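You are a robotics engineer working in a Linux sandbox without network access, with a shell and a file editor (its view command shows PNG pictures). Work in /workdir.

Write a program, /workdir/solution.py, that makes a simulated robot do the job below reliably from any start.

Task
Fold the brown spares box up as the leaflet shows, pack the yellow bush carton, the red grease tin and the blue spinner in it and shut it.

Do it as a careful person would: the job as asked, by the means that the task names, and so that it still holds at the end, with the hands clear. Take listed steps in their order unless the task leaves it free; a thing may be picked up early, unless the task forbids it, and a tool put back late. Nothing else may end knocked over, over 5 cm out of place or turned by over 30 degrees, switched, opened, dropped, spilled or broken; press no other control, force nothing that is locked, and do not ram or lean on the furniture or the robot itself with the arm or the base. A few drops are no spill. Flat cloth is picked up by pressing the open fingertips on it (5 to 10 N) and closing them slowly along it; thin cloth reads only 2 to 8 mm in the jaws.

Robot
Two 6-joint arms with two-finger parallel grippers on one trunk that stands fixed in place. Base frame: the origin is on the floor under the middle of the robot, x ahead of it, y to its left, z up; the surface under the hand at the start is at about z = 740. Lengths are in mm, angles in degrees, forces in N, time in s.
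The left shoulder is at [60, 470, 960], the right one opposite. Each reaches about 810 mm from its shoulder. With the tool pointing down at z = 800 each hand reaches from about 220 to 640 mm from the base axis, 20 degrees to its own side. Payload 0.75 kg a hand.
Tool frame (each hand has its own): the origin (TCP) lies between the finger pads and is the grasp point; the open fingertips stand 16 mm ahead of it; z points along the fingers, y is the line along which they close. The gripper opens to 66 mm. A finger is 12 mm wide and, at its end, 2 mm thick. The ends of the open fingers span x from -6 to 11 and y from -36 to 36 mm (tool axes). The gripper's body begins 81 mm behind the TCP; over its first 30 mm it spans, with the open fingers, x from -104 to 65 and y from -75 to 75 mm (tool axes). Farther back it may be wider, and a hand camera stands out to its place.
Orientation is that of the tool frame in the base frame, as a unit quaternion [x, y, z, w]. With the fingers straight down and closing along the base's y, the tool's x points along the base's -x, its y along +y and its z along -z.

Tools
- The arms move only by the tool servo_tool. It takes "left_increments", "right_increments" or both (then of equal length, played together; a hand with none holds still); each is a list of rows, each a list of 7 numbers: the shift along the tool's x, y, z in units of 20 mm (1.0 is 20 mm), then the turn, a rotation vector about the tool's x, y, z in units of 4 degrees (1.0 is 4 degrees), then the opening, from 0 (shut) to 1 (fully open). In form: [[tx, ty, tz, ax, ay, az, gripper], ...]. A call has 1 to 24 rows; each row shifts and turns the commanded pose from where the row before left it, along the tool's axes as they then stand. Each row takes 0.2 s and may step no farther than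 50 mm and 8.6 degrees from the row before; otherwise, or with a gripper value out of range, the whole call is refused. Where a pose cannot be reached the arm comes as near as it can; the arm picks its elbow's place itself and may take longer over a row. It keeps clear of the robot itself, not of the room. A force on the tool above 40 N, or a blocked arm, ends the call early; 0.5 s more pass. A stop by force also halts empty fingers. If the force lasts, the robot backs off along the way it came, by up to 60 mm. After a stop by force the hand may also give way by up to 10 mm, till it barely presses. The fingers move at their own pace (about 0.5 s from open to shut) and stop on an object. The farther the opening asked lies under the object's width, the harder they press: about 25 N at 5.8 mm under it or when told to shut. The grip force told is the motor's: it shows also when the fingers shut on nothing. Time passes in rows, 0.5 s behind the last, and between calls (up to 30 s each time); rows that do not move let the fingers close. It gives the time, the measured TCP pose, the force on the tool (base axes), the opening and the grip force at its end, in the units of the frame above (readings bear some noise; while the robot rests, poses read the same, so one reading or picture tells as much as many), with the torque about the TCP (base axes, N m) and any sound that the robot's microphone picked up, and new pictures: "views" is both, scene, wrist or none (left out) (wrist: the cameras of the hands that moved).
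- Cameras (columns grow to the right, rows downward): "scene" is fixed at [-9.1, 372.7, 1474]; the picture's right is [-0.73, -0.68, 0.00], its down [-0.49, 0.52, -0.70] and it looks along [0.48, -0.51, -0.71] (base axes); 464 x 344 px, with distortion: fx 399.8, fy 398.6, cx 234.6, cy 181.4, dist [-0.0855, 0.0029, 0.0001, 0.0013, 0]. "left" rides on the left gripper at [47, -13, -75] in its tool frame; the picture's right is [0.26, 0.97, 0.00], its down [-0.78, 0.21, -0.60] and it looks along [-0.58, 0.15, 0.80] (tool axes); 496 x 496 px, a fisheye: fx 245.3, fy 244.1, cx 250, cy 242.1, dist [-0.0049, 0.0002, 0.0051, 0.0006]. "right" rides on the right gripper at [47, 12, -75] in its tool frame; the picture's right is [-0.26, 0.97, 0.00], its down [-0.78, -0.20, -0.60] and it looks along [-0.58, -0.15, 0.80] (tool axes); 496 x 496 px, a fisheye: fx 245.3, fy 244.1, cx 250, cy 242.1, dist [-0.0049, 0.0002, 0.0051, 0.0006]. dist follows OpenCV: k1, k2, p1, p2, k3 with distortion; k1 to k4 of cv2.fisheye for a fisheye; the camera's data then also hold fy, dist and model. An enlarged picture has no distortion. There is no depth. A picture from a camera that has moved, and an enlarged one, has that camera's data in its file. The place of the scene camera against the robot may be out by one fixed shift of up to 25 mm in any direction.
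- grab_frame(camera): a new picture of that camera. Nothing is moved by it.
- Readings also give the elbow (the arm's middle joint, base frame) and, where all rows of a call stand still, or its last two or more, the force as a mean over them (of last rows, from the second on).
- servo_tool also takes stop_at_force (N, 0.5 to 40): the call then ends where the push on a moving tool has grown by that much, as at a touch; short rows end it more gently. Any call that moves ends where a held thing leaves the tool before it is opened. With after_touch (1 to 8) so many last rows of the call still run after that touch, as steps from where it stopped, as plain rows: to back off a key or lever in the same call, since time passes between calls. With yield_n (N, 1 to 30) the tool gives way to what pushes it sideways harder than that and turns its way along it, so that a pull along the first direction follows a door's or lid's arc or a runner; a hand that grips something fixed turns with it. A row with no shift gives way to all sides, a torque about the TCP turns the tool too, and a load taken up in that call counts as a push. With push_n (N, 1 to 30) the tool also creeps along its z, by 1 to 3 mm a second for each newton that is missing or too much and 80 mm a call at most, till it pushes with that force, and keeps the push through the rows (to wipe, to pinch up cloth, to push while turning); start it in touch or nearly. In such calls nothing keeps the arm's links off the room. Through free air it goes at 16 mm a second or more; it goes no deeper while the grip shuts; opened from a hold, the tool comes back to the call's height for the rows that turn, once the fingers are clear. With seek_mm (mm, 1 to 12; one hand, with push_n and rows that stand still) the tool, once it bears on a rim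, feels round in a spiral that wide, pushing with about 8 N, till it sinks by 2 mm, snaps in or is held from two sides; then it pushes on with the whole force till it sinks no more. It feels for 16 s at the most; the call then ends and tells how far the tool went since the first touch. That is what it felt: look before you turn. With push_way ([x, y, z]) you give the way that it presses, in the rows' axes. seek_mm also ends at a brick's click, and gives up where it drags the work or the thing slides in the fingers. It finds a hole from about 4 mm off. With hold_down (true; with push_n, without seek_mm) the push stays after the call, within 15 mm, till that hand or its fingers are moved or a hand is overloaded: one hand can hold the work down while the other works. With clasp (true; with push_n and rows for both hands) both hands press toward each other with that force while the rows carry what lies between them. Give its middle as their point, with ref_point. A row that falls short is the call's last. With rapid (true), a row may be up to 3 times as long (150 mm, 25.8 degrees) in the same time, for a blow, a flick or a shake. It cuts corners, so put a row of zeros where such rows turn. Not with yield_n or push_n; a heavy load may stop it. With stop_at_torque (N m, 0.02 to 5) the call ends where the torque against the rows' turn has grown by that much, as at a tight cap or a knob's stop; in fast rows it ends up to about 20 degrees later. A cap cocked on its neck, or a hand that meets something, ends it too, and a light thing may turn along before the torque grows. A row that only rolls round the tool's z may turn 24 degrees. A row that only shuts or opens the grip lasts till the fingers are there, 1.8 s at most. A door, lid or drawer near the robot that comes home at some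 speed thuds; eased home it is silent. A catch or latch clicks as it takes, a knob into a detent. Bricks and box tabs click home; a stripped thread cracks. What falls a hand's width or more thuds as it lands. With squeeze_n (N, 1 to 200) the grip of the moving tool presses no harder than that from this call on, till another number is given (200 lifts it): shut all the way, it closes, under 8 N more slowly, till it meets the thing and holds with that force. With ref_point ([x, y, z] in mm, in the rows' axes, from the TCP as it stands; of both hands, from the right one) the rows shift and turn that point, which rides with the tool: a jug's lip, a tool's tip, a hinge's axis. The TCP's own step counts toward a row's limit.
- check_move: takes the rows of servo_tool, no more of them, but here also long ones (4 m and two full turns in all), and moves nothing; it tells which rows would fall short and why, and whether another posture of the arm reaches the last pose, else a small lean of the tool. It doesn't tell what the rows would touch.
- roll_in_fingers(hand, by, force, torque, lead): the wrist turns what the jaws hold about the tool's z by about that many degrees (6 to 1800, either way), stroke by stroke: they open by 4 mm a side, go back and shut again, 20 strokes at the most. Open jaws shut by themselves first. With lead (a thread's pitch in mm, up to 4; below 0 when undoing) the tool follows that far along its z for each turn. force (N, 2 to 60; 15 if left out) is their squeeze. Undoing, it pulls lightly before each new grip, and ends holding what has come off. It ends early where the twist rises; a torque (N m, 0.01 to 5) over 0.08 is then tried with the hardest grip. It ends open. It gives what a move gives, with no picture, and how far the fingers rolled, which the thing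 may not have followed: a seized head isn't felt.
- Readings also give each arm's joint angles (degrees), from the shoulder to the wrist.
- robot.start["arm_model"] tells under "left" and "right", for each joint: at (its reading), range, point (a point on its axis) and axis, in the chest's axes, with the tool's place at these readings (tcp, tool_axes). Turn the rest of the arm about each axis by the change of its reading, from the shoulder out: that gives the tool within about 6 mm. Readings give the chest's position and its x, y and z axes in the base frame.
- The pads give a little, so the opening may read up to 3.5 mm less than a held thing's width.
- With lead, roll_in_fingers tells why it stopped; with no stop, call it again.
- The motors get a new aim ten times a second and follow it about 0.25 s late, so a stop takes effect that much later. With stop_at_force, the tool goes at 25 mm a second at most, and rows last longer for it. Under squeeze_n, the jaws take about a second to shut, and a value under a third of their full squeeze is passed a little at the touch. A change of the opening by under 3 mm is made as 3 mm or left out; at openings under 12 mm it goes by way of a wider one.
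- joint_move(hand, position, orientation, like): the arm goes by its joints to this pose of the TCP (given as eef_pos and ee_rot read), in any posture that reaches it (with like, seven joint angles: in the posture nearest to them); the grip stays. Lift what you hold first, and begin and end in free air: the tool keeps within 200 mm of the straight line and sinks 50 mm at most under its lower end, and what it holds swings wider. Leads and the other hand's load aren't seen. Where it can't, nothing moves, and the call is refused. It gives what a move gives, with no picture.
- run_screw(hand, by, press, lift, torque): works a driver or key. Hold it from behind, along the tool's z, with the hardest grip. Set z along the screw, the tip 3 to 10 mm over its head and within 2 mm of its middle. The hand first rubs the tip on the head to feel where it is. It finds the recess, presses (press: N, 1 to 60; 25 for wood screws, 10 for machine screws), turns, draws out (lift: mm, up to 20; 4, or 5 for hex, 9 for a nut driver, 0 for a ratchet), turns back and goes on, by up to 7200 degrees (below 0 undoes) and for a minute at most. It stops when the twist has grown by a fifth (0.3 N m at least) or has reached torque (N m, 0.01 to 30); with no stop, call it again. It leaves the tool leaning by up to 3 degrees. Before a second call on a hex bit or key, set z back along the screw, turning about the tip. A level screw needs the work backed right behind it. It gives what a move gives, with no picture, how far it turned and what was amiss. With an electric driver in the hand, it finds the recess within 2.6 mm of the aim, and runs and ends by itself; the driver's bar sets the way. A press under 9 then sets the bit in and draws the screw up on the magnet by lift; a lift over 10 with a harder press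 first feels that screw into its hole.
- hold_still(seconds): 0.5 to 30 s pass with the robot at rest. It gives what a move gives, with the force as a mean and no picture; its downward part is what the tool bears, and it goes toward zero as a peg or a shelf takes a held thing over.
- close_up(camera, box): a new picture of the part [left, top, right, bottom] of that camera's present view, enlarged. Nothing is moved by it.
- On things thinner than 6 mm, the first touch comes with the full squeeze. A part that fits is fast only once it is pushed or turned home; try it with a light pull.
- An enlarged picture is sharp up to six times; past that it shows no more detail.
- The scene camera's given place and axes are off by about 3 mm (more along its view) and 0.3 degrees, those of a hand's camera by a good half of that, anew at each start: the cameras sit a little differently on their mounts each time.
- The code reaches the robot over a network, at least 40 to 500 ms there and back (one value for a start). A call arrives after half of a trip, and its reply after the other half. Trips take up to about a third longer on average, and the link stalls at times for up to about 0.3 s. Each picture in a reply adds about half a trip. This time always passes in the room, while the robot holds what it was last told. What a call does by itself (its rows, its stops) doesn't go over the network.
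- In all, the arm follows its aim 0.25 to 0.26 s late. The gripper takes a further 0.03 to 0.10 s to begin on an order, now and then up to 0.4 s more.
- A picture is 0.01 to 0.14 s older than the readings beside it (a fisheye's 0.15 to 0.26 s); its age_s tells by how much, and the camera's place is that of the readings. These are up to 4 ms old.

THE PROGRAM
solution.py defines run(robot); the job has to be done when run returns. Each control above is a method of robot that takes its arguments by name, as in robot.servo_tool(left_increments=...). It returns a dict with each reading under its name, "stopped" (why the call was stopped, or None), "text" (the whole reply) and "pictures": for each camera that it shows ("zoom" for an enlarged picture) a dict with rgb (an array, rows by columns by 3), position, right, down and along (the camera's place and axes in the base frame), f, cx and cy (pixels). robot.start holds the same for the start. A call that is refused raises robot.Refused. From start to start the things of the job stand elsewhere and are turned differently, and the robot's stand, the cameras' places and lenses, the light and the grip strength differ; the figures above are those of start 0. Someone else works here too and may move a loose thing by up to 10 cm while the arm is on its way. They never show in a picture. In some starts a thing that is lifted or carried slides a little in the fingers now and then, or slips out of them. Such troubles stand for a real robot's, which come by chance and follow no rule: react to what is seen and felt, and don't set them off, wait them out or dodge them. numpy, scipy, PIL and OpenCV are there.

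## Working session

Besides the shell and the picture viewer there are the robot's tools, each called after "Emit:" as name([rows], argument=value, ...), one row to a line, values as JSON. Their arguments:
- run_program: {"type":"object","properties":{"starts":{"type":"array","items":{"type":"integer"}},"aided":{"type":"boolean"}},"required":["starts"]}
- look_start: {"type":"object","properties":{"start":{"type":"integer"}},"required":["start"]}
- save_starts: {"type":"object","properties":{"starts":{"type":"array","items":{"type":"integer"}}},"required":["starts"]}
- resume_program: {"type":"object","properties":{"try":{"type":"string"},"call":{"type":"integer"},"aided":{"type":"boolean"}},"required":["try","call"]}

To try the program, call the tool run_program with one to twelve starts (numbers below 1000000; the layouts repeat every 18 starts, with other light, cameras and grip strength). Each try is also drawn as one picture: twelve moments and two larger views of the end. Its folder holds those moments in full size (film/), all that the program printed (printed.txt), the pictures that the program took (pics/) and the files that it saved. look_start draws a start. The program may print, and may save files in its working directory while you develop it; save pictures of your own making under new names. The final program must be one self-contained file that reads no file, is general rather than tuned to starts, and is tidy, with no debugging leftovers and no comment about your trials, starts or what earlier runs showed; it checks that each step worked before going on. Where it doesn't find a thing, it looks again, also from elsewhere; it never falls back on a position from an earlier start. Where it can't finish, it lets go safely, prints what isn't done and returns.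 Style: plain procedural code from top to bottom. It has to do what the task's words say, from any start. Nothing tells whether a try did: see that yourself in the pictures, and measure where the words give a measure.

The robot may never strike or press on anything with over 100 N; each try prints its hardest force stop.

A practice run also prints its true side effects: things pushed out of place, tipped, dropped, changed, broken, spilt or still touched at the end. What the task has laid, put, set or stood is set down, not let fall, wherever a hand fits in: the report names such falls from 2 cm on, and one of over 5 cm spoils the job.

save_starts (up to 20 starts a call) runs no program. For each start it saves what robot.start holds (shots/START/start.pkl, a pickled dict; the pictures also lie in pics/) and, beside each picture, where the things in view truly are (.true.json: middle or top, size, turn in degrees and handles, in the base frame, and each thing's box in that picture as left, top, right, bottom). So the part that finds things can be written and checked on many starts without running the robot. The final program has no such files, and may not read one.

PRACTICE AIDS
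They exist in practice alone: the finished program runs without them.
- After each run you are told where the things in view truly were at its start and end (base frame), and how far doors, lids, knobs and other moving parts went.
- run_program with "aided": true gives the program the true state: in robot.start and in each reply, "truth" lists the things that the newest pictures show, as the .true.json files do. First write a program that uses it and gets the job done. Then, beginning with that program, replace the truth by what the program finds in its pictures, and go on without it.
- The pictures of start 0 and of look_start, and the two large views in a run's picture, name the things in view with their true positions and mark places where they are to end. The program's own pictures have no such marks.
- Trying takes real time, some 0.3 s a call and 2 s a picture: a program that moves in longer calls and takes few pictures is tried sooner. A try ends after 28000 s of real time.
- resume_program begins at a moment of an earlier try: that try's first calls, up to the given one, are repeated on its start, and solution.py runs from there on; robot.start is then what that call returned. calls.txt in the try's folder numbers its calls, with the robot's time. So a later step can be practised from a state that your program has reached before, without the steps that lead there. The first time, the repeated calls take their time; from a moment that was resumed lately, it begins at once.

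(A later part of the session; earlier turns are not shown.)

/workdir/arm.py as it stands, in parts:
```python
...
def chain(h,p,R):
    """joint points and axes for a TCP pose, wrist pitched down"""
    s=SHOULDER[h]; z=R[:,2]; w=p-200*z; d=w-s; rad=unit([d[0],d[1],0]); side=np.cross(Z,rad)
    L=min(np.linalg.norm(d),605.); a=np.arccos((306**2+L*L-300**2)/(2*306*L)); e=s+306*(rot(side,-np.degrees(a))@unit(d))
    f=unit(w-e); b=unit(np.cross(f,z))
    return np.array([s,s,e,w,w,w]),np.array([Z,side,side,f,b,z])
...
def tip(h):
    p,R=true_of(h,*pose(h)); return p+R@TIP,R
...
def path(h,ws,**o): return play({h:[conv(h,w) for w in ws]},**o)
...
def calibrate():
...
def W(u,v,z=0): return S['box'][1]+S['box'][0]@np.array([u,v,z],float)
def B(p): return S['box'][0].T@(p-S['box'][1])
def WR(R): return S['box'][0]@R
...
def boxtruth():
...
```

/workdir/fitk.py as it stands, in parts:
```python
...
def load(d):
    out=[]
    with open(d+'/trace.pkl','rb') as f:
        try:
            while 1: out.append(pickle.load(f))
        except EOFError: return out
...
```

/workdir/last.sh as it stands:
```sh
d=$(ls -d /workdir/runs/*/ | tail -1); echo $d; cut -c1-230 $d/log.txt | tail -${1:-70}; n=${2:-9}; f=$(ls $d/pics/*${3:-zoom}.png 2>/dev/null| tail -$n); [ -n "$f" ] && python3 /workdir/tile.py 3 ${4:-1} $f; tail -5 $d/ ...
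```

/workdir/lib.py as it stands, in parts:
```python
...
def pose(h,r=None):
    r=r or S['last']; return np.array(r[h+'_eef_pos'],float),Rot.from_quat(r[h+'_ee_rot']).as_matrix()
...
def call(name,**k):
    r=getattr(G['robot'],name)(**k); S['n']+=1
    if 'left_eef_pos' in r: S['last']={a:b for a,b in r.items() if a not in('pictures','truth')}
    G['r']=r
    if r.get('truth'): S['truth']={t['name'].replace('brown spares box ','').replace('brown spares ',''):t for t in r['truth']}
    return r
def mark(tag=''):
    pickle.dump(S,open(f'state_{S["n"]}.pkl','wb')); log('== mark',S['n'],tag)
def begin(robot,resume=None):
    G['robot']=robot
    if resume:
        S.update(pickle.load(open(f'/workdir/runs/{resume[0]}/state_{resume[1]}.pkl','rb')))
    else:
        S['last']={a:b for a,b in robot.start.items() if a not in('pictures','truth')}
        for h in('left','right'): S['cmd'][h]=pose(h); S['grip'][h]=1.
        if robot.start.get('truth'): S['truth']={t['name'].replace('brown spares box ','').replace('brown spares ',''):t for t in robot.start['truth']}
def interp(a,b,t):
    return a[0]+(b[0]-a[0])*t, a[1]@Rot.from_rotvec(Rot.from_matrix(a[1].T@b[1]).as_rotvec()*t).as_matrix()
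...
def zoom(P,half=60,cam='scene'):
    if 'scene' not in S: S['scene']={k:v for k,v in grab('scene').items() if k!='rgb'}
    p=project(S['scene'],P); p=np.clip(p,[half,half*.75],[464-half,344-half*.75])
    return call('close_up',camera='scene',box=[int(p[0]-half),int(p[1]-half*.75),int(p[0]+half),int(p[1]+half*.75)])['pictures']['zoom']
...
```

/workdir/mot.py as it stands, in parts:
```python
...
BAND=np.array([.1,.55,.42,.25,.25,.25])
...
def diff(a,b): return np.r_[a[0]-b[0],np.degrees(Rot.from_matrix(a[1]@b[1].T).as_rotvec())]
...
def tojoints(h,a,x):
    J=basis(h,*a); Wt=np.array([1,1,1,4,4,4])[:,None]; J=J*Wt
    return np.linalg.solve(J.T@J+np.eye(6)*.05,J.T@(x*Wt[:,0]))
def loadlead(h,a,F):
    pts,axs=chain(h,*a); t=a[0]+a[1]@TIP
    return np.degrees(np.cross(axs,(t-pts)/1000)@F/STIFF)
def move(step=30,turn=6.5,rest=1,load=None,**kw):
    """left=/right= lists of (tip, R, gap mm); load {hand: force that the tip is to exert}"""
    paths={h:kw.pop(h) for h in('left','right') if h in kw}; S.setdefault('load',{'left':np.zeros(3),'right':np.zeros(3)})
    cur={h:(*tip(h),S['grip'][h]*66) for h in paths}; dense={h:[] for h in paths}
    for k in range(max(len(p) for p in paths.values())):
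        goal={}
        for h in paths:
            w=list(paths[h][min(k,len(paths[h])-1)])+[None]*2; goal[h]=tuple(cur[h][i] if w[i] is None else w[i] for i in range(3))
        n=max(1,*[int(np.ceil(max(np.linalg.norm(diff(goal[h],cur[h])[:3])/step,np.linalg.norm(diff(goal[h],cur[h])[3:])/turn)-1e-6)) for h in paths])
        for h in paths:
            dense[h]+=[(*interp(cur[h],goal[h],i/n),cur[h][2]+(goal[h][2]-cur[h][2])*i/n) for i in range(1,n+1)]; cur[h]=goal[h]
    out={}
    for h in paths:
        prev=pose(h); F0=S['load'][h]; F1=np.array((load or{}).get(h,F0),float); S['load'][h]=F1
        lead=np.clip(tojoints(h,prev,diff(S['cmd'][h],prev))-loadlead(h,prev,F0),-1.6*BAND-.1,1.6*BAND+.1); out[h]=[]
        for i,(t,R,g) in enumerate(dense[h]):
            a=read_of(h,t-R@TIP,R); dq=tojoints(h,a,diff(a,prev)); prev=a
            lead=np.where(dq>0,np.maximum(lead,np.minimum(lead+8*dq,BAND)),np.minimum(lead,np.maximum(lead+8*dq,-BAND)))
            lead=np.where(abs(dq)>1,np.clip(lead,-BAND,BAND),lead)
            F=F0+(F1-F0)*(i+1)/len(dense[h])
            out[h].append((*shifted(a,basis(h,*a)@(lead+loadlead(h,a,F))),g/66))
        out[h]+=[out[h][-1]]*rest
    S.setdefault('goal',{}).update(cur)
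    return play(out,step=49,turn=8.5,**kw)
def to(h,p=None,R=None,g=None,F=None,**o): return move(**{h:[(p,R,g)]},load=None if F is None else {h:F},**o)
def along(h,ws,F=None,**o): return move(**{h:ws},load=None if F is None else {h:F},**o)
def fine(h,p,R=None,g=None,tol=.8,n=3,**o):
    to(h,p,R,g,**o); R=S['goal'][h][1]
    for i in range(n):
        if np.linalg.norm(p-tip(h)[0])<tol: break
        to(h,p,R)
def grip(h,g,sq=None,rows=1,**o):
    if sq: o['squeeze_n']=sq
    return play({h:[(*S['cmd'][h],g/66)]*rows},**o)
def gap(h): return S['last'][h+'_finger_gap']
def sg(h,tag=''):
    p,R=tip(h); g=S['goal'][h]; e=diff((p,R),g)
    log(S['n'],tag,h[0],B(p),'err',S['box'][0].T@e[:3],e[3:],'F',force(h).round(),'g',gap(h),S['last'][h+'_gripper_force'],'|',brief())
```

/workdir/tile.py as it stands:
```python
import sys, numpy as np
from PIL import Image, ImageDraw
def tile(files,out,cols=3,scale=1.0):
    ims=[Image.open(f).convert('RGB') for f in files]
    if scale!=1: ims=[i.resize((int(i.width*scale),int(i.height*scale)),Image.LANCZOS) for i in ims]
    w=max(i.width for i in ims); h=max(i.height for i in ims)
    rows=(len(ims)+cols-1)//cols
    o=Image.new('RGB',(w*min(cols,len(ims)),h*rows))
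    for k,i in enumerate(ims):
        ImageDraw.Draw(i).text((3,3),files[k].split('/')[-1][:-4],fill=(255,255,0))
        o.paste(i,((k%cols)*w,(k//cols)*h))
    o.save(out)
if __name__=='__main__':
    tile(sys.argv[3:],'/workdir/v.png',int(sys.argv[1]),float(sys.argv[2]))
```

```bash
cd /workdir; python3 fitb.py runs/014*; head -30 runs/014_start11/log.txt | cut -c1-200
```

```text
_start11 left 0 44 [0.09] res 0.18
_start11 left 1 42 [-0.08  0.96  1.13] res 0.30
_start11 left 2 44 [-0.05  1.08  1.18] res 0.30
_start11 left 3 46 [ 0.4  -4.36  0.34] res 0.27
_start11 left 4 44 [  0.3    3.33 -10.43] res 0.20
_start11 left 5 47 [0.23] res 0.42
_start11 right 0 44 [0.09] res 0.16
_start11 right 1 43 [0.06 0.7  1.13] res 0.27
_start11 right 2 43 [-0.02  0.92  0.45] res 0.23
_start11 right 3 47 [ 0.16  0.1  11.89] res 0.35
_start11 right 4 41 [ 0.22 -2.05  7.2 ] res 0.25
_start11 right 5 44 [0.16] res 0.43
_start16 left 0 44 [0.12] res 0.22
_start16 left 1 41 [-0.19  1.16  1.23] res 0.26
_start16 left 2 42 [0.16 0.76 1.1 ] res 0.23
_start16 left 3 46 [ 0.28 -1.05 -2.01] res 0.24
_start16 left 4 46 [ 0.26  2.28 -7.03] res 0.26
_start16 left 5 46 [0.22] res 0.37
_start16 right 0 44 [0.12] res 0.22
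_start16 right 1 43 [0.   0.78 1.09] res 0.23
_start16 right 2 44 [0.3  0.04 0.72] res 0.20
_start16 right 3 46 [ 0.28 -1.92 10.81] res 0.43
_start16 right 4 43 [ 0.29 -6.81  4.33] res 0.21
_start16 right 5 45 [0.21] res 0.61
time: 1.4
left_eef_pos: [331.2, 251.0, 991.8]
left_ee_rot: [0.003, 1.0, 0.009, -0.01]
left_ft_force: [8.8, -6.9, 1.9]
left_torque: [0.18, 0.18, -0.03]
left_finger_gap: 66.0
left_gripper_force: 0.0
left_joint angles: [38.9, 0.4, 0.0, 102.7, 0.0, 78.4, 38.6]
left_elbow: [107.9, 430.9, 1260.1]
right_eef_pos: [339.9, -92.4, 1003.5]
right_ee_rot: [-0.002, 1.0, -0.007, -0.005]
right_ft_force: [-4.7, -5.9, -3.0]
right_torque: [0.31, -0.08, 0.01]
right_finger_gap: 66.0
right_gripper_force: 0.1
right_joint angles: [53.4, 23.4, 0.0, 68.3, 0.0, 89.4, 53.2]
right_elbow: [162.9, -330.9, 1212.0]
chest position: [0.2, 0.1, 960.1]
chest axes: [[1.0, 0.0, 0.0], [0.0, 1.0, 0.0], [0.0, 0.0, 1.0]]
time: 3.2
left_eef_pos: [330.4, 251.2, 991.4]
left_ee_rot: [0.003, 1.0, 0.009, -0.01]
left_ft_force: [7.6, -6.2, 0.8]
left_torque: [0.2, 0.18, -0.02]
left_finger_gap: 66.0
left_gripper_force: 0.1
left_joint angles: [39.0, 0.3, 0.0, 102.9, 0.0, 78.3, 38.7]
left_elbow: [107.0, 432.2, 1259.9]
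right_eef_pos: [329.7, -249.0, 991.9]
right_ee_rot: [0.001, 1.0, -0.009, -0.01]
```

View /workdir/v.png

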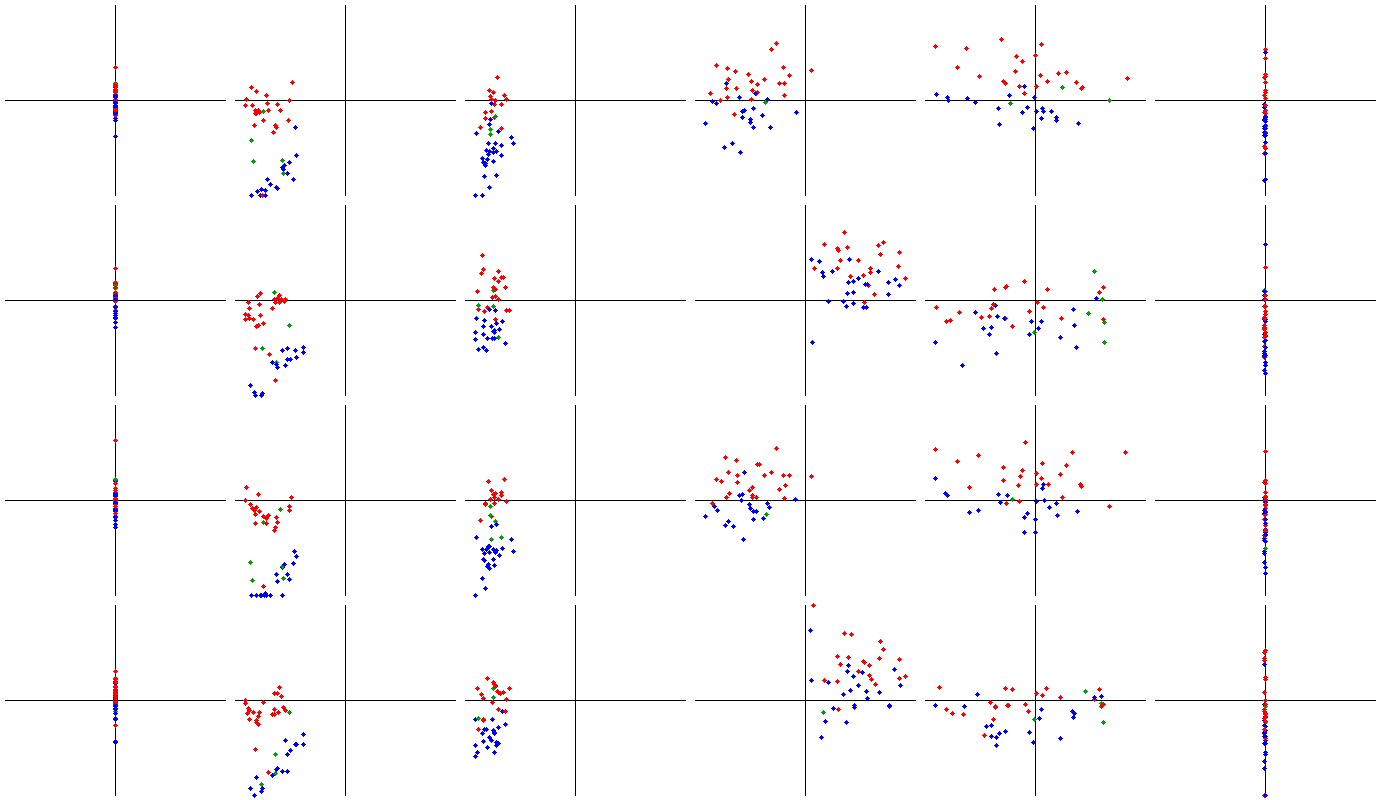

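```bash
cd /workdir; cat > fitb.py <<'E'
import pickle,sys,glob,numpy as np
from mot import *
np.set_printoptions(precision=2,suppress=True,linewidth=200)
for run in sys.argv[1:]:
    tr=[]
    with open(f'{run}/trace.pkl','rb') as f:
        while 1:
            try: tr.append(pickle.load(f))
            except EOFError: break
    for h in('left','right'):
        prev=None; A=[];b=[];JJ=[]; p0=np.array([330,250 if h=='left' else -250,1000.])
        for n,ps,cmd,last in tr:
            a=pose(h,last); e=tojoints(h,a,diff(cmd[h],a)); pts,axs=chain(h,*a)
            m=np.array([pts[2]*.5+pts[0]*.5,pts[2]*.5+pts[3]*.5,pts[3]*.5+a[0]*.5]); w=np.array([1,1,1.2])
            g=np.array([sum(w[i]*np.cross(m[i]-pts[j],Z)@axs[j] for i in range(k,3)) for j,k in enumerate((0,0,1,2,2,2))])/1000
            if prev is not None and len(ps[h])<8 and abs(e).max()<3:
                M=tojoints(h,a,diff(a,prev)); s=np.sign(M)
                D=np.array([tojoints(h,a,np.r_[k,0,0,0]) for k in np.eye(3)]+[tojoints(h,a,np.r_[np.cross(k,a[0]-p0)*np.pi/180,k]) for k in np.eye(3)]).T
                for j in range(6):
                    if abs(M[j])>.6:
                        row=np.zeros(18); row[:6]=D[j]; row[6+j]=s[j]*(abs(g[j]) if j in(1,2) else 1); row[12+j]=g[j]; A.append(row); b.append(e[j]); JJ.append(j)
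            prev=a
        A,b,JJ=map(np.array,(A,b,JJ)); c=np.linalg.solve(A.T@A+1e-5*np.eye(18),A.T@b); r=b-A@c
        print(run[-8:],h,'delta',c[:6],'band',c[6:12],'sag',c[13:17],'res',np.array([r[JJ==j].std() for j in range(6)]))
E
python3 fitb.py runs/014*
```

```text
_start11 left delta [ 0.67 -0.46 -0.83  0.13  0.14  0.09] band [0.09 0.86 1.02 0.28 0.33 0.23] sag [ 1.4   0.91  4.93 -7.06] res [0.18 0.3  0.27 0.27 0.2  0.43]
_start11 right delta [-0.55 -0.07 -1.15  0.09  0.02  0.05] band [0.07 0.89 0.91 0.14 0.2  0.09] sag [1.24 0.85 2.76 2.21] res [0.16 0.15 0.22 0.33 0.24 0.44]
_start16 left delta [ 1.6  -0.58 -0.41  0.13  0.07  0.09] band [0.14 0.93 1.19 0.25 0.26 0.23] sag [ 1.58  0.29  5.81 -1.92] res [0.23 0.25 0.21 0.22 0.25 0.34]
_start16 right delta [ 0.53  0.34 -1.81  0.1   0.18 -0.02] band [0.13 0.91 0.85 0.22 0.16 0.2 ] sag [1.61 0.59 0.32 2.01] res [0.23 0.18 0.19 0.38 0.21 0.58]
```

```bash
cd /workdir; python3 tile.py 3 1 shots/{11,16,13,14,6,15}/pics/000_scene.png; python3 - <<'E'
import pickle,numpy as np
np.set_printoptions(precision=2,suppress=True)
for s in range(18):
    d=pickle.load(open(f'/workdir/shots/{s}/start.pkl','rb')); p=d['pictures']['scene']; print(s,np.round(p['position']),np.array(p['along']),end=' | ' if s%3<2 else '\n')
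E
```

```text
0 [  -9.  373. 1474.] [ 0.48 -0.51 -0.71] | 1 [ 282. -753. 1567.] [ 0.18  0.59 -0.79] | 2 [  51. -913. 1371.] [ 0.35  0.75 -0.56]
3 [ 256. -973. 1711.] [ 0.14  0.71 -0.69] | 4 [ 363. -631. 1560.] [ 0.14  0.6  -0.79] | 5 [ -244. -1025.  2114.] [ 0.35  0.54 -0.77]
6 [-132. -571. 1872.] [ 0.37  0.47 -0.8 ] | 7 [ 373. -619. 1601.] [ 0.1   0.53 -0.84] | 8 [ -48.  418. 1515.] [ 0.52 -0.44 -0.73]
9 [ 200. -934. 1748.] [ 0.14  0.68 -0.72] | 10 [ 317. -800. 1365.] [ 0.1   0.78 -0.62] | 11 [  38.  306. 1574.] [ 0.4  -0.38 -0.83]
12 [-134.  406. 1343.] [ 0.57 -0.58 -0.59] | 13 [-175. -936. 1527.] [ 0.43  0.73 -0.54] | 14 [ 284. -596. 1532.] [ 0.19  0.59 -0.78]
15 [ 383.  686. 1378.] [ 0.   -0.81 -0.59] | 16 [ -94. -669. 1886.] [ 0.33  0.5  -0.8 ] | 17 [ 410.  601. 1364.] [-0.05 -0.8  -0.59]
```

View /workdir/v.png

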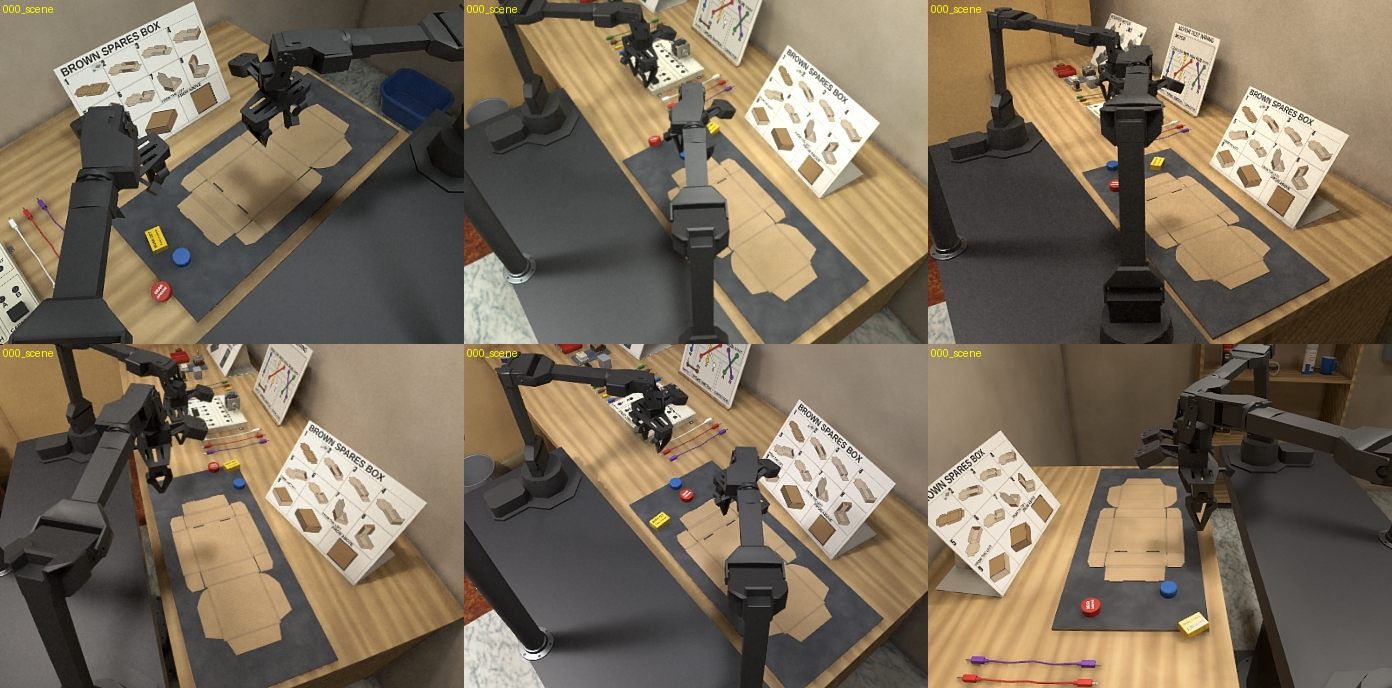

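```bash
cd /workdir; python3 - <<'E'
s=open('mot.py').read()
s=s.replace('''def move(step''','''def friction(h,a):
    pts,axs=chain(h,*a); m=np.array([pts[0]+pts[2],pts[2]+pts[3],pts[3]+a[0]])/2000*[[1],[1],[1]]; w=np.array([1,1,1.2])
    g1=w@(np.cross(m-pts[1]/1000,Z)@axs[1]); g2=w[1:]@(np.cross(m[1:]-pts[2]/1000,Z)@axs[2])
    return np.array([.1,.9*abs(g1),.95*abs(g2),.22,.24,.2]),np.array([0,1.45*g1,.65*g2,0,0,0])
def move(step''')
s=s.replace("lead=np.clip(tojoints(h,prev,diff(S['cmd'][h],prev))-loadlead(h,prev,F0),-1.6*BAND-.1,1.6*BAND+.1); out[h]=[]","BAND,sag=friction(h,prev); lead=np.clip(tojoints(h,prev,diff(S['cmd'][h],prev))-loadlead(h,prev,F0)-sag,-BAND-.7,BAND+.7); out[h]=[]")
s=s.replace("dq=tojoints(h,a,diff(a,prev)); prev=a","dq=tojoints(h,a,diff(a,prev)); prev=a; BAND,sag=friction(h,a)")
s=s.replace("(lead+loadlead(h,a,F))","(lead+sag+loadlead(h,a,F))")
s=s.replace("if np.linalg.norm(p-tip(h)[0])<tol: break","if np.linalg.norm(p-tip(h)[0])<tol and np.linalg.norm(diff(tip(h),(p,R))[3:])<tol*.5: break")
s+='''
def home():
    for h,p in(('left',[330,250,1000]),('right',[330,-250,1000])):
        call('joint_move',hand=h,position=p,orientation=[0,1,0,0]); S['cmd'][h]=(np.array(p,float),DOWN)
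def look(P=(0,0,0),half=70): return zoom(W(*P),half)
def turn(h,piv,ax,deg,g=None,per=6,**o):
    p,R=tip(h); n=int(np.ceil(abs(deg)/per))
    return along(h,[(piv+rot(ax,a)@(p-piv),rot(ax,a)@R,None) for a in np.linspace(0,deg,n+1)[1:]],**o)
'''
open('mot.py','w').write(s)
E
cat > solution.py <<'E'
import sys; sys.path.insert(0,'/workdir')
from mot import *
def run(robot):
    begin(robot); home(); calibrate(); mark('cal')
    h='right'; out=WR(-X); ax=np.cross(out,Z)
    for k,(g,lean) in enumerate(((60,1.9),(60,1.9),(50,1.9))):
        boxtruth(); root=W(-81.5,-20,1.5)
        R=rot(ax,-lean)@WR(rot(Z,90)@DOWN); c=root+out*(g/2-2.5)-Z*g/2*np.sin(np.radians(lean))
        to(h,c+Z*60,R,g); fine(h,c+Z*5,R); sg(h,'over'); to(h,c,R,F=-15*Z,step=2); sg(h,'down')
        grip(h,0,9,rows=3); sg(h,'pinch')
        for i in range(3): turn(h,root,ax,15,per=4); sg(h,'turn')
        look()
        grip(h,66,200); p,R=tip(h); to(h,p-R[:,2]*25,F=0*Z); to(h,p+Z*70); sg(h,'off'); mark()
E
```

```text
(no output)
```

Emit:
run_program(starts=[11], aided=true)

```text
start 11: the program crashed; ended at 141 s after 65 calls; force stops 1, the hardest at 48 N; side effects: spares box right side is still touched; picture: runs/015_start11/film.png
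truly, at the start (base frame, mm): brown spares box middle [402.0, -103.0, 749.0], turned -180.0 degrees; yellow bush carton middle [435.0, 186.0, 758.0], turned -17.0 degrees; brown spares box inside top [402.0, -105.0, 751.0], turned -180.0 degrees; red grease tin middle [329.0, 254.0, 755.0], turned -84.0 degrees; blue spinner middle [360.0, 171.0, 758.0], turned -111.0 degrees; brown spares box right side middle [295.0, -103.0, 749.0], turned to -0.0 degrees (shut 90.0, open 0.0); black work board middle [402.0, -150.0, 744.0], turned -90.0 degrees; brown spares box right front ear middle [295.0, 9.0, 749.0], turned to -0.0 degrees (shut 90.0, open 0.0); brown spares box front wall middle [402.0, 9.0, 749.0], turned to -0.0 degrees (shut 90.0, open 0.0); brown spares box right back ear middle [295.0, -215.0, 749.0], turned to 0.0 degrees (shut 90.0, open 0.0); brown spares box back wall middle [402.0, -216.0, 749.0], turned to -0.0 degrees (shut 90.0, open 0.0); brown spares box wall top middle [402.0, 38.0, 749.0], turned to 0.0 degrees (shut 90.0, open 0.0); brown spares box left side middle [509.0, -103.0, 749.0], turned to -0.0 degrees (shut 90.0, open 0.0); brown spares box inner wall middle [402.0, 66.0, 749.0], turned to 0.0 degrees (shut 90.0, open 0.0); brown spares box left front ear middle [509.0, 9.0, 749.0], turned to -0.0 degrees (shut 90.0, open 0.0); purple plug middle [493.0, 341.0, 746.0], turned 90.0 degrees
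truly, at the end (base frame, mm): brown spares box middle [410.0, -95.0, 756.0], turned -179.0 degrees; yellow bush carton middle [435.0, 186.0, 758.0], turned -17.0 degrees; brown spares box inside top [410.0, -97.0, 757.0], turned -179.0 degrees; red grease tin middle [329.0, 255.0, 755.0], turned -83.0 degrees; blue spinner middle [360.0, 171.0, 758.0], turned -111.0 degrees; brown spares box right side middle [303.0, -98.0, 752.0], turned to 9.5 degrees (shut 90.0, open 0.0); brown spares box right back ear middle [306.0, -209.0, 752.0], turned to 1.2 degrees (shut 90.0, open 0.0); black work board middle [402.0, -150.0, 744.0], turned -90.0 degrees; brown spares box right front ear middle [300.0, 15.0, 752.0], turned to 0.0 degrees (shut 90.0, open 0.0); brown spares box back wall middle [412.0, -207.0, 756.0], turned to 0.9 degrees (shut 90.0, open 0.0); brown spares box front wall middle [407.0, 17.0, 756.0], turned to 1.1 degrees (shut 90.0, open 0.0); brown spares box wall top middle [406.0, 46.0, 757.0], turned to 0.0 degrees (shut 90.0, open 0.0); brown spares box right lid wing middle [318.0, -320.0, 752.0], turned to 1.0 degrees (shut 90.0, open 0.0); brown spares box left side middle [517.0, -92.0, 764.0], turned to -0.0 degrees (shut 90.0, open 0.0); brown spares box inner wall middle [405.0, 75.0, 757.0], turned to 0.0 degrees (shut 90.0, open 0.0); brown spares box lid middle [415.0, -314.0, 758.0], turned to 0.6 degrees (shut 90.0, open 0.0)
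truly, parts that move: brown spares box right side turns from 90 (shut) to 0 (open) degrees: -0 at the start, -0 to 43.1 on the way, 9.5 at the end; brown spares box right front ear turns from 90 (shut) to 0 (open) degrees: -0 at the start, -0 to -0 on the way, 0 at the end; brown spares box front wall turns from 90 (shut) to 0 (open) degrees: -0 at the start, -0 to 1.1 on the way, 1.1 at the end; brown spares box right back ear turns from 90 (shut) to 0 (open) degrees: 0 at the start, 0 to 1.2 on the way, 1.2 at the end; brown spares box back wall turns from 90 (shut) to 0 (open) degrees: -0 at the start, -0 to 2.9 on the way, 0.9 at the end; brown spares box wall top turns from 90 (shut) to 0 (open) degrees: 0 at the start, 0 to 0 on the way, 0 at the end; brown spares box left side turns from 90 (shut) to 0 (open) degrees: -0 at the start, -0 to -0 on the way, -0 at the end; brown spares box inner wall turns from 90 (shut) to 0 (open) degrees: 0 at the start, 0 to 0 on the way, 0 at the end
Traceback (most recent call last):
  File "solution.py", line 13, in run
    grip(h,66,200); p,R=tip(h); to(h,p-R[:,2]*25,F=0*Z); to(h,p+Z*70); sg(h,'off'); mark()
    ~~~~^^^^^^^^^^
  File "/workdir/mot.py", line 49, in grip
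    return play({h:[(*S['cmd'][h],g/66)]*rows},**o)
  File "/workdir/lib.py", line 61, in play
    if G.get('strict',1) and (r['stopped'] and 'stop_at_force' not in o or 'out of reach' in r['text']): raise RuntimeError('fault')
                                                                                                         ^^^^^^^^^^^^^^^^^^^^^^^^^^^
RuntimeError: fault
```

```bash
cd /workdir; ./last.sh 70 3 | cut -c1-170
```

```text
/workdir/runs/015_start11/
right [ 0.3 -0.1  0.1 -1.2  0.4  1.1  0.6  0.  -2.2 -0.4 -1.9  0.2  0.4  0.1 -0.2] rms 0.2611095704957517
left [-1.  -0.1  0.1  1.4 -2.5 -1.1  1.2  1.6  1.7 -1.7 -1.5 -0.2 -4.   1.  -0.6] rms 0.3929491000302524
== mark 25 cal
29 over r [-109.1  -19.5    5.3] err [-0.1  0.5 -0.2] [ 0.1  0.1 -0.1] F [-2. -4.  1.] g 60.0 0.1 | box[-0.  0.  0.] y0 t0 
30 down r [-109.8  -22.2    0.6] err [-0.8 -2.2  0.1] [-0.2  0.1  0. ] F [-0.  0. 14.] g 59.7 0.1 | box[-0.  0.  0.] y0 t0 
31 pinch r [-107.1  -22.2    0.8] err [ 1.9 -2.2  0.3] [ 0.2 -0.2  0.2] F [ 1. -0. 12.] g 53.7 7.3 | box[-0.  0.  0.] y0 t0 
32 turn r [-106.2  -22.2    7.6] err [0.1 0.  0.2] [-0.2 -0.8  0.2] F [-5. -5. 11.] g 53.1 7.6 | box[-0.  0.  0.] y0 t0 sN=15
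33 turn r [-98.  -24.3   9.7] err [ 5.8 -2.1 -4.1] [-0.2 -1.9  1.1] F [-3. -3.  8.] g 33.0 0.1 | box[-1.  0.  0.] y0 t0 
34 turn r [-92.3 -30.7   2.7] err [  3.1  -6.4 -11. ] [-1.2 -2.3  1.4] F [-10.  -8.   4.] g 0.0 19.0 | box[-1. -1.  0.] y0 t0 
39 off r [-105.3  -24.1   94.9] err [0.5 0.2 3.1] [ 0.  -0.4 -0. ] F [11. 11. -4.] g 65.8 0.1 | box[8. 5. 0.] y0 t0 
== mark 39 
44 over r [-108.3  -20.1    6.3] err [ 0.7 -0.1  0.8] [ 0.3 -0.   0. ] F [ 6. 10. -7.] g 58.9 0.0 | box[ 0. -0.  0.] y0 t0 
45 down r [-108.7  -20.9    0.4] err [ 0.3 -0.9 -0.1] [-0.  -0.  -0.2] F [-0. -3. 14.] g 58.7 0.1 | box[ 0. -0.  0.] y0 t0 
46 pinch r [-106.3  -20.8    0.6] err [ 2.7 -0.8  0.1] [ 0.1 -0.4 -0.2] F [-1. -4. 12.] g 54.3 7.7 | box[-1.  1.  0.] y0 t0 
47 turn r [-105.5  -20.9    7.6] err [ 0.2 -0.1  0.5] [-0.  -0.7  0.1] F [-7. -7. 14.] g 53.7 7.4 | box[0. 1. 0.] y0 t0 sN=16
48 turn r [-103.   -21.1   13.8] err [ 0.2 -0.3  0.1] [-0.7 -1.5  0.5] F [-10.  -7.  16.] g 52.6 6.8 | box[0. 1. 0.] y0 t0 sN=30
49 turn r [-100.4  -20.9   18.6] err [-1.3  0.2 -0.3] [-0.9 -1.7  1.5] F [-14.  -8.  16.] g 50.0 6.3 | box[0. 1. 0.] y0 t0 sN=43
53 off r [-107.8  -21.2   97.1] err [-1.  -1.1  3.5] [-0.1 -0.2 -0. ] F [12. 11. -5.] g 66.0 0.0 | box[0. 1. 0.] y0 t0 sN=19
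== mark 53 
58 over r [-105.   -21.7    5. ] err [-1.  -1.7 -0.6] [-0.2  0.5 -0.2] F [ 0.  1. -2.] g 49.5 0.0 | box[-0.  0. 10.] y0 t7 bk=2 sN=10
59 down r [-104.7  -21.4    2.7] err [-0.7 -1.4  2. ] [-0.4 -0.1  0.5] F [-3. -4. 18.] g 50.0 1.4 | box[-1.  0. 14.] y0 t10 bk=3 sN=9
60 pinch r [-118.8  -19.6    1.7] err [-14.8   0.4   1.1] [-1.3  0.8  2.1] F [-8. -7. 22.] g 18.5 6.3 | box[ 1.  2. 14.] y0 t9 bk=3 sN=9
61 turn r [-117.8  -23.9    5.7] err [-0.3 -4.3 -5.7] [-0.7 -0.5  0.4] F [-6. -8.  4.] g 0.0 14.0 | box[-1.  2.  5.] y1 t3 sN=9
62 turn r [-114.4  -28.3    6.7] err [ 1.1 -4.4 -8.3] [-1.  -1.4  1.1] F [-9. -8.  5.] g 0.0 14.2 | box[-1.  2.  3.] y1 t1 sN=9
63 turn r [-110.5  -32.6    4.4] err [  1.5  -4.3 -10.7] [-1.1 -1.9  1.4] F [-11.  -8.   6.] g 0.0 14.0 | box[-1.  2.  9.] y1 t6 bk=2 sN=10
   >> 65 stopped in row 1 (right hand): the force on the tool passed its limit at 48 N (the readings are from after the stop); the commanded pose is now the measured one
    return play({h:[(*S['cmd'][h],g/66)]*rows},**o)
  File "/workdir/lib.py", line 61, in play
    if G.get('strict',1) and (r['stopped'] and 'stop_at_force' not in o or 'out of reach' in r['text']): raise RuntimeError('fault')
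                                                                                                         ^^^^^^^^^^^^^^^^^^^^^^^^^^^
RuntimeError: fault
```

```bash
cd /workdir; cat > solution.py <<'E'
import sys; sys.path.insert(0,'/workdir')
from mot import *
def hold(h,u,v,R,F=18):
    c=W(u,v,1.5+abs(R[2,0])*5); to(h,c+Z*70,R,0); fine(h,c+Z*6,R,tol=1.5); to(h,c,R,step=3,F=-5*Z); to(h,F=-F*Z,rest=2); sg(h,'hold')
def run(robot):
    begin(robot,('015_start11',25))
    hold('left',30,45,WR(rot(X,-35)@rot(Z,-90)@DOWN)); mark()
    h='right'; out=WR(-X); ax=np.cross(out,Z); root=W(-81.5,0,0)
    R=rot(ax,-12)@WR(rot(X,15)@rot(Z,90)@DOWN); y=R[:,1]*np.sign(R[:,1]@out)
    g=50; c=root+out*56-y*g/2+Z*(-1.5+1.3+.4)
    to(h,c+Z*70,R,g); fine(h,c+Z*5,R); sg(h,'over'); to(h,c,R,F=-6*Z,step=2); sg(h,'down')
    grip(h,0,5,rows=3); sg(h,'pinch'); sg('left')
    p=tip(h)[0]
    for z in(8,16,24,30): to(h,p+Z*z+out*0,R,F=0*Z,step=4); sg(h,'up')
    sg('left');look();mark()
    p=tip(h)[0]; 
    for a in(15,30,45,60):
        to(h,root+rot(ax,a)@(p-root),rot(ax,a*.5)@R,step=4); sg(h,'arc')
    sg('left'); look(); mark()
    grip(h,30,200); sg(h,'open'); p,R=tip(h); to(h,p+Z*40); sg(h,'off'); look(); mark()
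E
```

```text
(no output)
```

Emit:
resume_program(try="015_start11", call=25, aided=true)

```text
start 11: the program ran to its end; ended at 102 s after 26 calls; force stops 0; side effects: spares box is still touched; picture: runs/016_start11/film.png
truly, at the start (base frame, mm): brown spares box middle [402.0, -103.0, 749.0], turned -180.0 degrees; yellow bush carton middle [435.0, 186.0, 758.0], turned -17.0 degrees; brown spares box inside top [402.0, -105.0, 751.0], turned -180.0 degrees; red grease tin middle [329.0, 254.0, 755.0], turned -84.0 degrees; blue spinner middle [360.0, 171.0, 758.0], turned -111.0 degrees; brown spares box right side middle [295.0, -103.0, 749.0], turned to -0.0 degrees (shut 90.0, open 0.0); black work board middle [402.0, -150.0, 744.0], turned -90.0 degrees; brown spares box right front ear middle [295.0, 9.0, 749.0], turned to -0.0 degrees (shut 90.0, open 0.0); brown spares box front wall middle [402.0, 9.0, 749.0], turned to -0.0 degrees (shut 90.0, open 0.0); brown spares box right back ear middle [295.0, -215.0, 749.0], turned to 0.0 degrees (shut 90.0, open 0.0); brown spares box back wall middle [402.0, -216.0, 749.0], turned to -0.0 degrees (shut 90.0, open 0.0); brown spares box wall top middle [402.0, 38.0, 749.0], turned to 0.0 degrees (shut 90.0, open 0.0); brown spares box left side middle [509.0, -103.0, 749.0], turned to -0.0 degrees (shut 90.0, open 0.0); brown spares box inner wall middle [402.0, 66.0, 749.0], turned to 0.0 degrees (shut 90.0, open 0.0); brown spares box left front ear middle [509.0, 9.0, 749.0], turned to -0.0 degrees (shut 90.0, open 0.0); purple plug middle [493.0, 341.0, 746.0], turned 90.0 degrees
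truly, at the end (base frame, mm): brown spares box middle [402.0, -103.0, 749.0], turned 180.0 degrees; yellow bush carton middle [435.0, 186.0, 758.0], turned -17.0 degrees; brown spares box inside top [402.0, -105.0, 751.0], turned 180.0 degrees; red grease tin middle [329.0, 254.0, 755.0], turned -84.0 degrees; blue spinner middle [360.0, 171.0, 758.0], turned -111.0 degrees; brown spares box front wall middle [403.0, 9.0, 749.0], turned to 0.0 degrees (shut 90.0, open 0.0); brown spares box wall top middle [403.0, 38.0, 749.0], turned to -0.0 degrees (shut 90.0, open 0.0); brown spares box left side middle [510.0, -104.0, 749.0], turned to 0.0 degrees (shut 90.0, open 0.0); brown spares box left front ear middle [510.0, 9.0, 749.0], turned to 0.0 degrees (shut 90.0, open 0.0); black work board middle [402.0, -150.0, 744.0], turned -90.0 degrees; brown spares box inner wall middle [403.0, 66.0, 749.0], turned to -0.0 degrees (shut 90.0, open 0.0); brown spares box right side middle [295.0, -103.0, 750.0], turned to 1.2 degrees (shut 90.0, open 0.0); brown spares box right front ear middle [296.0, 9.0, 750.0], turned to 0.0 degrees (shut 90.0, open 0.0); brown spares box right back ear middle [295.0, -215.0, 750.0], turned to 0.0 degrees (shut 90.0, open 0.0); brown spares box back wall middle [402.0, -216.0, 749.0], turned to 0.0 degrees (shut 90.0, open 0.0); brown spares box left back ear middle [509.0, -215.0, 749.0], turned to 0.0 degrees (shut 90.0, open 0.0)
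truly, parts that move: brown spares box right side turns from 90 (shut) to 0 (open) degrees: -0 at the start, -0 to 1.2 on the way, 1.2 at the end; brown spares box right front ear turns from 90 (shut) to 0 (open) degrees: -0 at the start, -0 to -0 on the way, 0 at the end; brown spares box front wall turns from 90 (shut) to 0 (open) degrees: -0 at the start, -0 to -0 on the way, 0 at the end; brown spares box right back ear turns from 90 (shut) to 0 (open) degrees: 0 at the start, 0 to 0 on the way, 0 at the end; brown spares box back wall turns from 90 (shut) to 0 (open) degrees: -0 at the start, -0 to -0 on the way, 0 at the end; brown spares box wall top turns from 90 (shut) to 0 (open) degrees: 0 at the start, 0 to 0 on the way, -0 at the end; brown spares box left side turns from 90 (shut) to 0 (open) degrees: -0 at the start, -0 to -0 on the way, 0 at the end; brown spares box inner wall turns from 90 (shut) to 0 (open) degrees: 0 at the start, 0 to 0 on the way, -0 at the end
```

```bash
cd /workdir; ./last.sh 70 3 | cut -c1-170
```

```text
/workdir/runs/016_start11/
30 hold l [30.4 47.   5.4] err [-0.1  0.  -0.1] [ 0.5 -0.8 -0.9] F [-0.  1. 17.] g 0.0 20.4 | box[-0.  0.  0.] y0 t0 
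== mark 30 
35 over r [-113.5   -0.2    9.4] err [-0.5 -0.2 -1. ] [-0.1  0.   0.1] F [ 5.  7. -6.] g 49.0 0.1 | box[-0.  0.  0.] y0 t0 
36 down r [-113.9   -2.4    5.8] err [-0.9 -2.4  0.4] [-0.4 -0.   0.1] F [-0.  1. 10.] g 49.0 0.0 | box[-0.  0.  0.] y0 t0 
37 pinch r [-126.4   -1.7    1.7] err [-13.3  -1.7  -3.7] [-1.1  1.   0.6] F [-6. -4.  9.] g 13.8 3.0 | box[-0.  0.  0.] y0 t0 
37  l [30.8 47.1  5.2] err [ 0.3  0.1 -0.2] [ 0.6 -1.2 -1.2] F [-3.  3. 18.] g 0.0 19.9 | box[-0.  0.  0.] y0 t0 
38 up r [-126.     1.7   14.2] err [0.3 3.4 4.4] [ 1.  -0.3  0.3] F [ 5.  8. -6.] g 0.0 11.6 | box[-0.  0.  0.] y0 t0 sN=1
39 up r [-125.5   -1.5   20.3] err [0.9 0.2 2.6] [ 0.4 -0.3 -0.1] F [ 1.  2. -8.] g 0.0 11.9 | box[-0.  0.  0.] y0 t0 sN=1
40 up r [-126.    -1.6   29.1] err [0.4 0.1 3.3] [-0.2  0.1 -0.2] F [ 0. -0. -8.] g 0.0 11.7 | box[-0.  0.  0.] y0 t0 sN=1
41 up r [-127.2   -1.3   34.1] err [-0.8  0.4  2.3] [ 0.2 -0.1  0.3] F [ 4.  8. -7.] g 0.0 11.2 | box[-0.  0.  0.] y0 t0 sN=1
41  l [30.8 47.   5.3] err [ 0.3  0.  -0.1] [ 0.6 -1.2 -1.2] F [-3.  2. 18.] g 0.0 20.2 | box[-0.  0.  0.] y0 t0 sN=1
== mark 43 
44 arc r [-117.6   -1.6   45.6] err [-0.8 -0.3  0.8] [0.  0.3 0.1] F [-5. -6.  3.] g 0.0 11.1 | box[-0.  0.  0.] y0 t0 sN=1
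45 arc r [-104.9   -2.1   53.4] err [-0.9 -0.8  1.1] [ 0.1 -0.   0.2] F [-7. -7.  2.] g 0.0 11.7 | box[-0.  0.  0.] y0 t0 sN=1
46 arc r [-90.3  -2.1  58.4] err [-0.6 -0.8  2. ] [ 0.2 -0.3  0.1] F [-8. -7.  1.] g 0.0 11.4 | box[-0.  0.  0.] y0 t0 sN=1
47 arc r [-75.9  -2.5  58.3] err [-1.  -1.2  1.7] [ 0.1 -0.  -0.3] F [-8. -7.  1.] g 0.0 12.0 | box[-0.  0.  0.] y0 t0 sN=1
47  l [30.8 47.   5.3] err [ 0.3  0.  -0.1] [ 0.7 -1.2 -1.3] F [-2.  2. 17.] g 0.0 20.9 | box[-0.  0.  0.] y0 t0 sN=1
== mark 48 
49 open r [-75.8  -2.5  58.4] err [-0.9 -1.2  1.8] [ 0.1 -0.  -0.3] F [-2. -1. -0.] g 30.0 0.2 | box[-0.  0.  0.] y0 t0 sN=1
50 off r [-74.1  -3.4 101.5] err [ 1.7 -0.9  3.1] [ 0.5 -0.4  0.2] F [ 0.  2. -7.] g 30.0 0.0 | box[-0.  0.  0.] y0 t0 sN=1
== mark 51 
```

```bash
cd /workdir; python3 - <<'E'
s=open('mot.py').read()
s=s.replace("""            w=list(paths[h][min(k,len(paths[h])-1)])+[None]*2; goal[h]=tuple(cur[h][i] if w[i] is None else w[i] for i in range(3))""","""            w=list(paths[h][min(k,len(paths[h])-1)])+[None]*3; goal[h]=tuple(cur[h][i] if w[i] is None else w[i] for i in range(4))""")
s=s.replace("cur={h:(*tip(h),S['grip'][h]*66) for h in paths}","cur={h:(*tip(h),S['grip'][h]*66,S['load'][h]) for h in paths}")
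s=s.replace("cur[h][2]+(goal[h][2]-cur[h][2])*i/n) for","cur[h][2]+(goal[h][2]-cur[h][2])*i/n,cur[h][3]+(goal[h][3]-cur[h][3])*i/n) for")
s=s.replace("F0=S['load'][h]; F1=np.array((load or{}).get(h,F0),float); S['load'][h]=F1","F0=S['load'][h]; S['load'][h]=cur[h][3]")
s=s.replace("for i,(t,R,g) in enumerate(dense[h])","for t,R,g,F in dense[h]").replace("            F=F0+(F1-F0)*(i+1)/len(dense[h])\n","")
s=s.replace("def to(h,p=None,R=None,g=None,F=None,**o): return move(**{h:[(p,R,g)]},load=None if F is None else {h:F},**o)","def to(h,p=None,R=None,g=None,F=None,**o): return move(**{h:[(p,R,g,None if F is None else np.array(F,float))]},**o)")
s=s.replace("def along(h,ws,F=None,**o): return move(**{h:ws},load=None if F is None else {h:F},**o)","def along(h,ws,**o): return move(**{h:ws},**o)").replace("rest=1,load=None,","rest=1,")
s+='''
def hold(h,u,v,R,F=18,z=1.5):
    c=W(u,v,z+abs(R[2,0])*5); to(h,c+Z*70,R,0); fine(h,c+Z*6,R,tol=1.5); to(h,c,R,step=3,F=-5*Z); to(h,F=-F*Z,rest=2); sg(h,'hold')
'''
open('mot.py','w').write(s)
E
cat > solution.py <<'E'
import sys; sys.path.insert(0,'/workdir')
from mot import *
def run(robot):
    begin(robot,('016_start11',30))
    h='right'; out=WR(-X); ax=np.cross(out,Z); root=W(-81.5,0,0)
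    R=rot(ax,-10)@WR(rot(X,12)@rot(Z,90)@DOWN); y=R[:,1]*np.sign(R[:,1]@out)
    g=30; c=root+out*54-y*g/2+Z*(-1.5+1.1+.3)
    pad=lambda:log('     pad',B(tip(h)[0]+tip(h)[1][:,1]*np.sign(R[:,1]@out)*gap(h)/2))
    to(h,c+Z*70,R,g); fine(h,c+Z*5,R); sg(h,'over'); to(h,c,R,F=-4*Z,step=2); sg(h,'down'); pad()
    to(h,F=-3*Z-10*out,rest=2); sg(h,'push'); pad()
    to(h,F=-3*Z-10*out,rest=2); sg(h,'push'); pad(); sg('left')
    e=tip(h)[0]+y*g/2
    P=lambda a:root+rot(ax,a)@(e-root)-y*g/2
    for A in((3,6,9,12),(16,20,24),(28,32,36)):
        along(h,[(P(a),R,None,-rot(ax,a)@out*np.interp(a,[0,20,36],[10,8,3])+rot(ax,a)@Z*2) for a in A]); sg(h,'up'); pad()
    sg('left');look();mark()
    for u,z,l in((30,31,0),(15,33,5),(0,34,10),(-8,33,15),(-16,31,20)):
        Q=rot(ax,l)@R; to(h,root+out*(u+1.5)+Z*z-rot(ax,l)@y*g/2,Q,F=-2*out,step=4); sg(h,'arc'); pad()
    sg('left'); look(); mark()
    p,R=tip(h); to(h,p+out*20+Z*3,F=0*Z); sg(h,'back'); to(h,p+out*20+Z*40); sg(h,'off'); look(); mark()
E
```

```text
(no output)
```

Emit:
resume_program(try="016_start11", call=30, aided=true)

```text
start 11: the program ran to its end; ended at 95 s after 19 calls; force stops 0; side effects: spares box is still touched; picture: runs/017_start11/film.png
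truly, at the start (base frame, mm): brown spares box middle [402.0, -103.0, 749.0], turned -180.0 degrees; yellow bush carton middle [435.0, 186.0, 758.0], turned -17.0 degrees; brown spares box inside top [402.0, -105.0, 751.0], turned -180.0 degrees; red grease tin middle [329.0, 254.0, 755.0], turned -84.0 degrees; blue spinner middle [360.0, 171.0, 758.0], turned -111.0 degrees; brown spares box right side middle [295.0, -103.0, 749.0], turned to -0.0 degrees (shut 90.0, open 0.0); black work board middle [402.0, -150.0, 744.0], turned -90.0 degrees; brown spares box right front ear middle [295.0, 9.0, 749.0], turned to -0.0 degrees (shut 90.0, open 0.0); brown spares box front wall middle [402.0, 9.0, 749.0], turned to -0.0 degrees (shut 90.0, open 0.0); brown spares box right back ear middle [295.0, -215.0, 749.0], turned to 0.0 degrees (shut 90.0, open 0.0); brown spares box back wall middle [402.0, -216.0, 749.0], turned to -0.0 degrees (shut 90.0, open 0.0); brown spares box wall top middle [402.0, 38.0, 749.0], turned to 0.0 degrees (shut 90.0, open 0.0); brown spares box left side middle [509.0, -103.0, 749.0], turned to -0.0 degrees (shut 90.0, open 0.0); brown spares box inner wall middle [402.0, 66.0, 749.0], turned to 0.0 degrees (shut 90.0, open 0.0); brown spares box left front ear middle [509.0, 9.0, 749.0], turned to -0.0 degrees (shut 90.0, open 0.0); purple plug middle [493.0, 341.0, 746.0], turned 90.0 degrees
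truly, at the end (base frame, mm): brown spares box middle [403.0, -103.0, 749.0], turned -180.0 degrees; yellow bush carton middle [435.0, 186.0, 758.0], turned -17.0 degrees; brown spares box inside top [403.0, -105.0, 751.0], turned -180.0 degrees; red grease tin middle [329.0, 254.0, 755.0], turned -84.0 degrees; blue spinner middle [360.0, 171.0, 758.0], turned -111.0 degrees; brown spares box front wall middle [403.0, 9.0, 749.0], turned to 0.0 degrees (shut 90.0, open 0.0); brown spares box wall top middle [403.0, 38.0, 749.0], turned to -0.0 degrees (shut 90.0, open 0.0); brown spares box left side middle [510.0, -103.0, 749.0], turned to 0.0 degrees (shut 90.0, open 0.0); brown spares box left front ear middle [510.0, 9.0, 749.0], turned to 0.0 degrees (shut 90.0, open 0.0); brown spares box right side middle [295.0, -104.0, 749.0], turned to 0.0 degrees (shut 90.0, open 0.0); black work board middle [402.0, -150.0, 744.0], turned -90.0 degrees; brown spares box inner wall middle [403.0, 66.0, 749.0], turned to -0.0 degrees (shut 90.0, open 0.0); brown spares box right back ear middle [296.0, -215.0, 749.0], turned to 0.0 degrees (shut 90.0, open 0.0); brown spares box right front ear middle [296.0, 9.0, 749.0], turned to 0.0 degrees (shut 90.0, open 0.0); brown spares box back wall middle [403.0, -216.0, 749.0], turned to 0.0 degrees (shut 90.0, open 0.0); brown spares box left back ear middle [510.0, -215.0, 749.0], turned to 0.0 degrees (shut 90.0, open 0.0)
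truly, parts that move: brown spares box right side turns from 90 (shut) to 0 (open) degrees: -0 at the start, -0 to 8.9 on the way, 0 at the end; brown spares box right front ear turns from 90 (shut) to 0 (open) degrees: -0 at the start, -0 to -0 on the way, 0 at the end; brown spares box front wall turns from 90 (shut) to 0 (open) degrees: -0 at the start, -0 to -0 on the way, 0 at the end; brown spares box right back ear turns from 90 (shut) to 0 (open) degrees: 0 at the start, 0 to 0 on the way, 0 at the end; brown spares box back wall turns from 90 (shut) to 0 (open) degrees: -0 at the start, -0 to -0 on the way, 0 at the end; brown spares box wall top turns from 90 (shut) to 0 (open) degrees: 0 at the start, 0 to 0 on the way, -0 at the end; brown spares box left side turns from 90 (shut) to 0 (open) degrees: -0 at the start, -0 to -0 on the way, 0 at the end; brown spares box inner wall turns from 90 (shut) to 0 (open) degrees: 0 at the start, 0 to 0 on the way, -0 at the end
```

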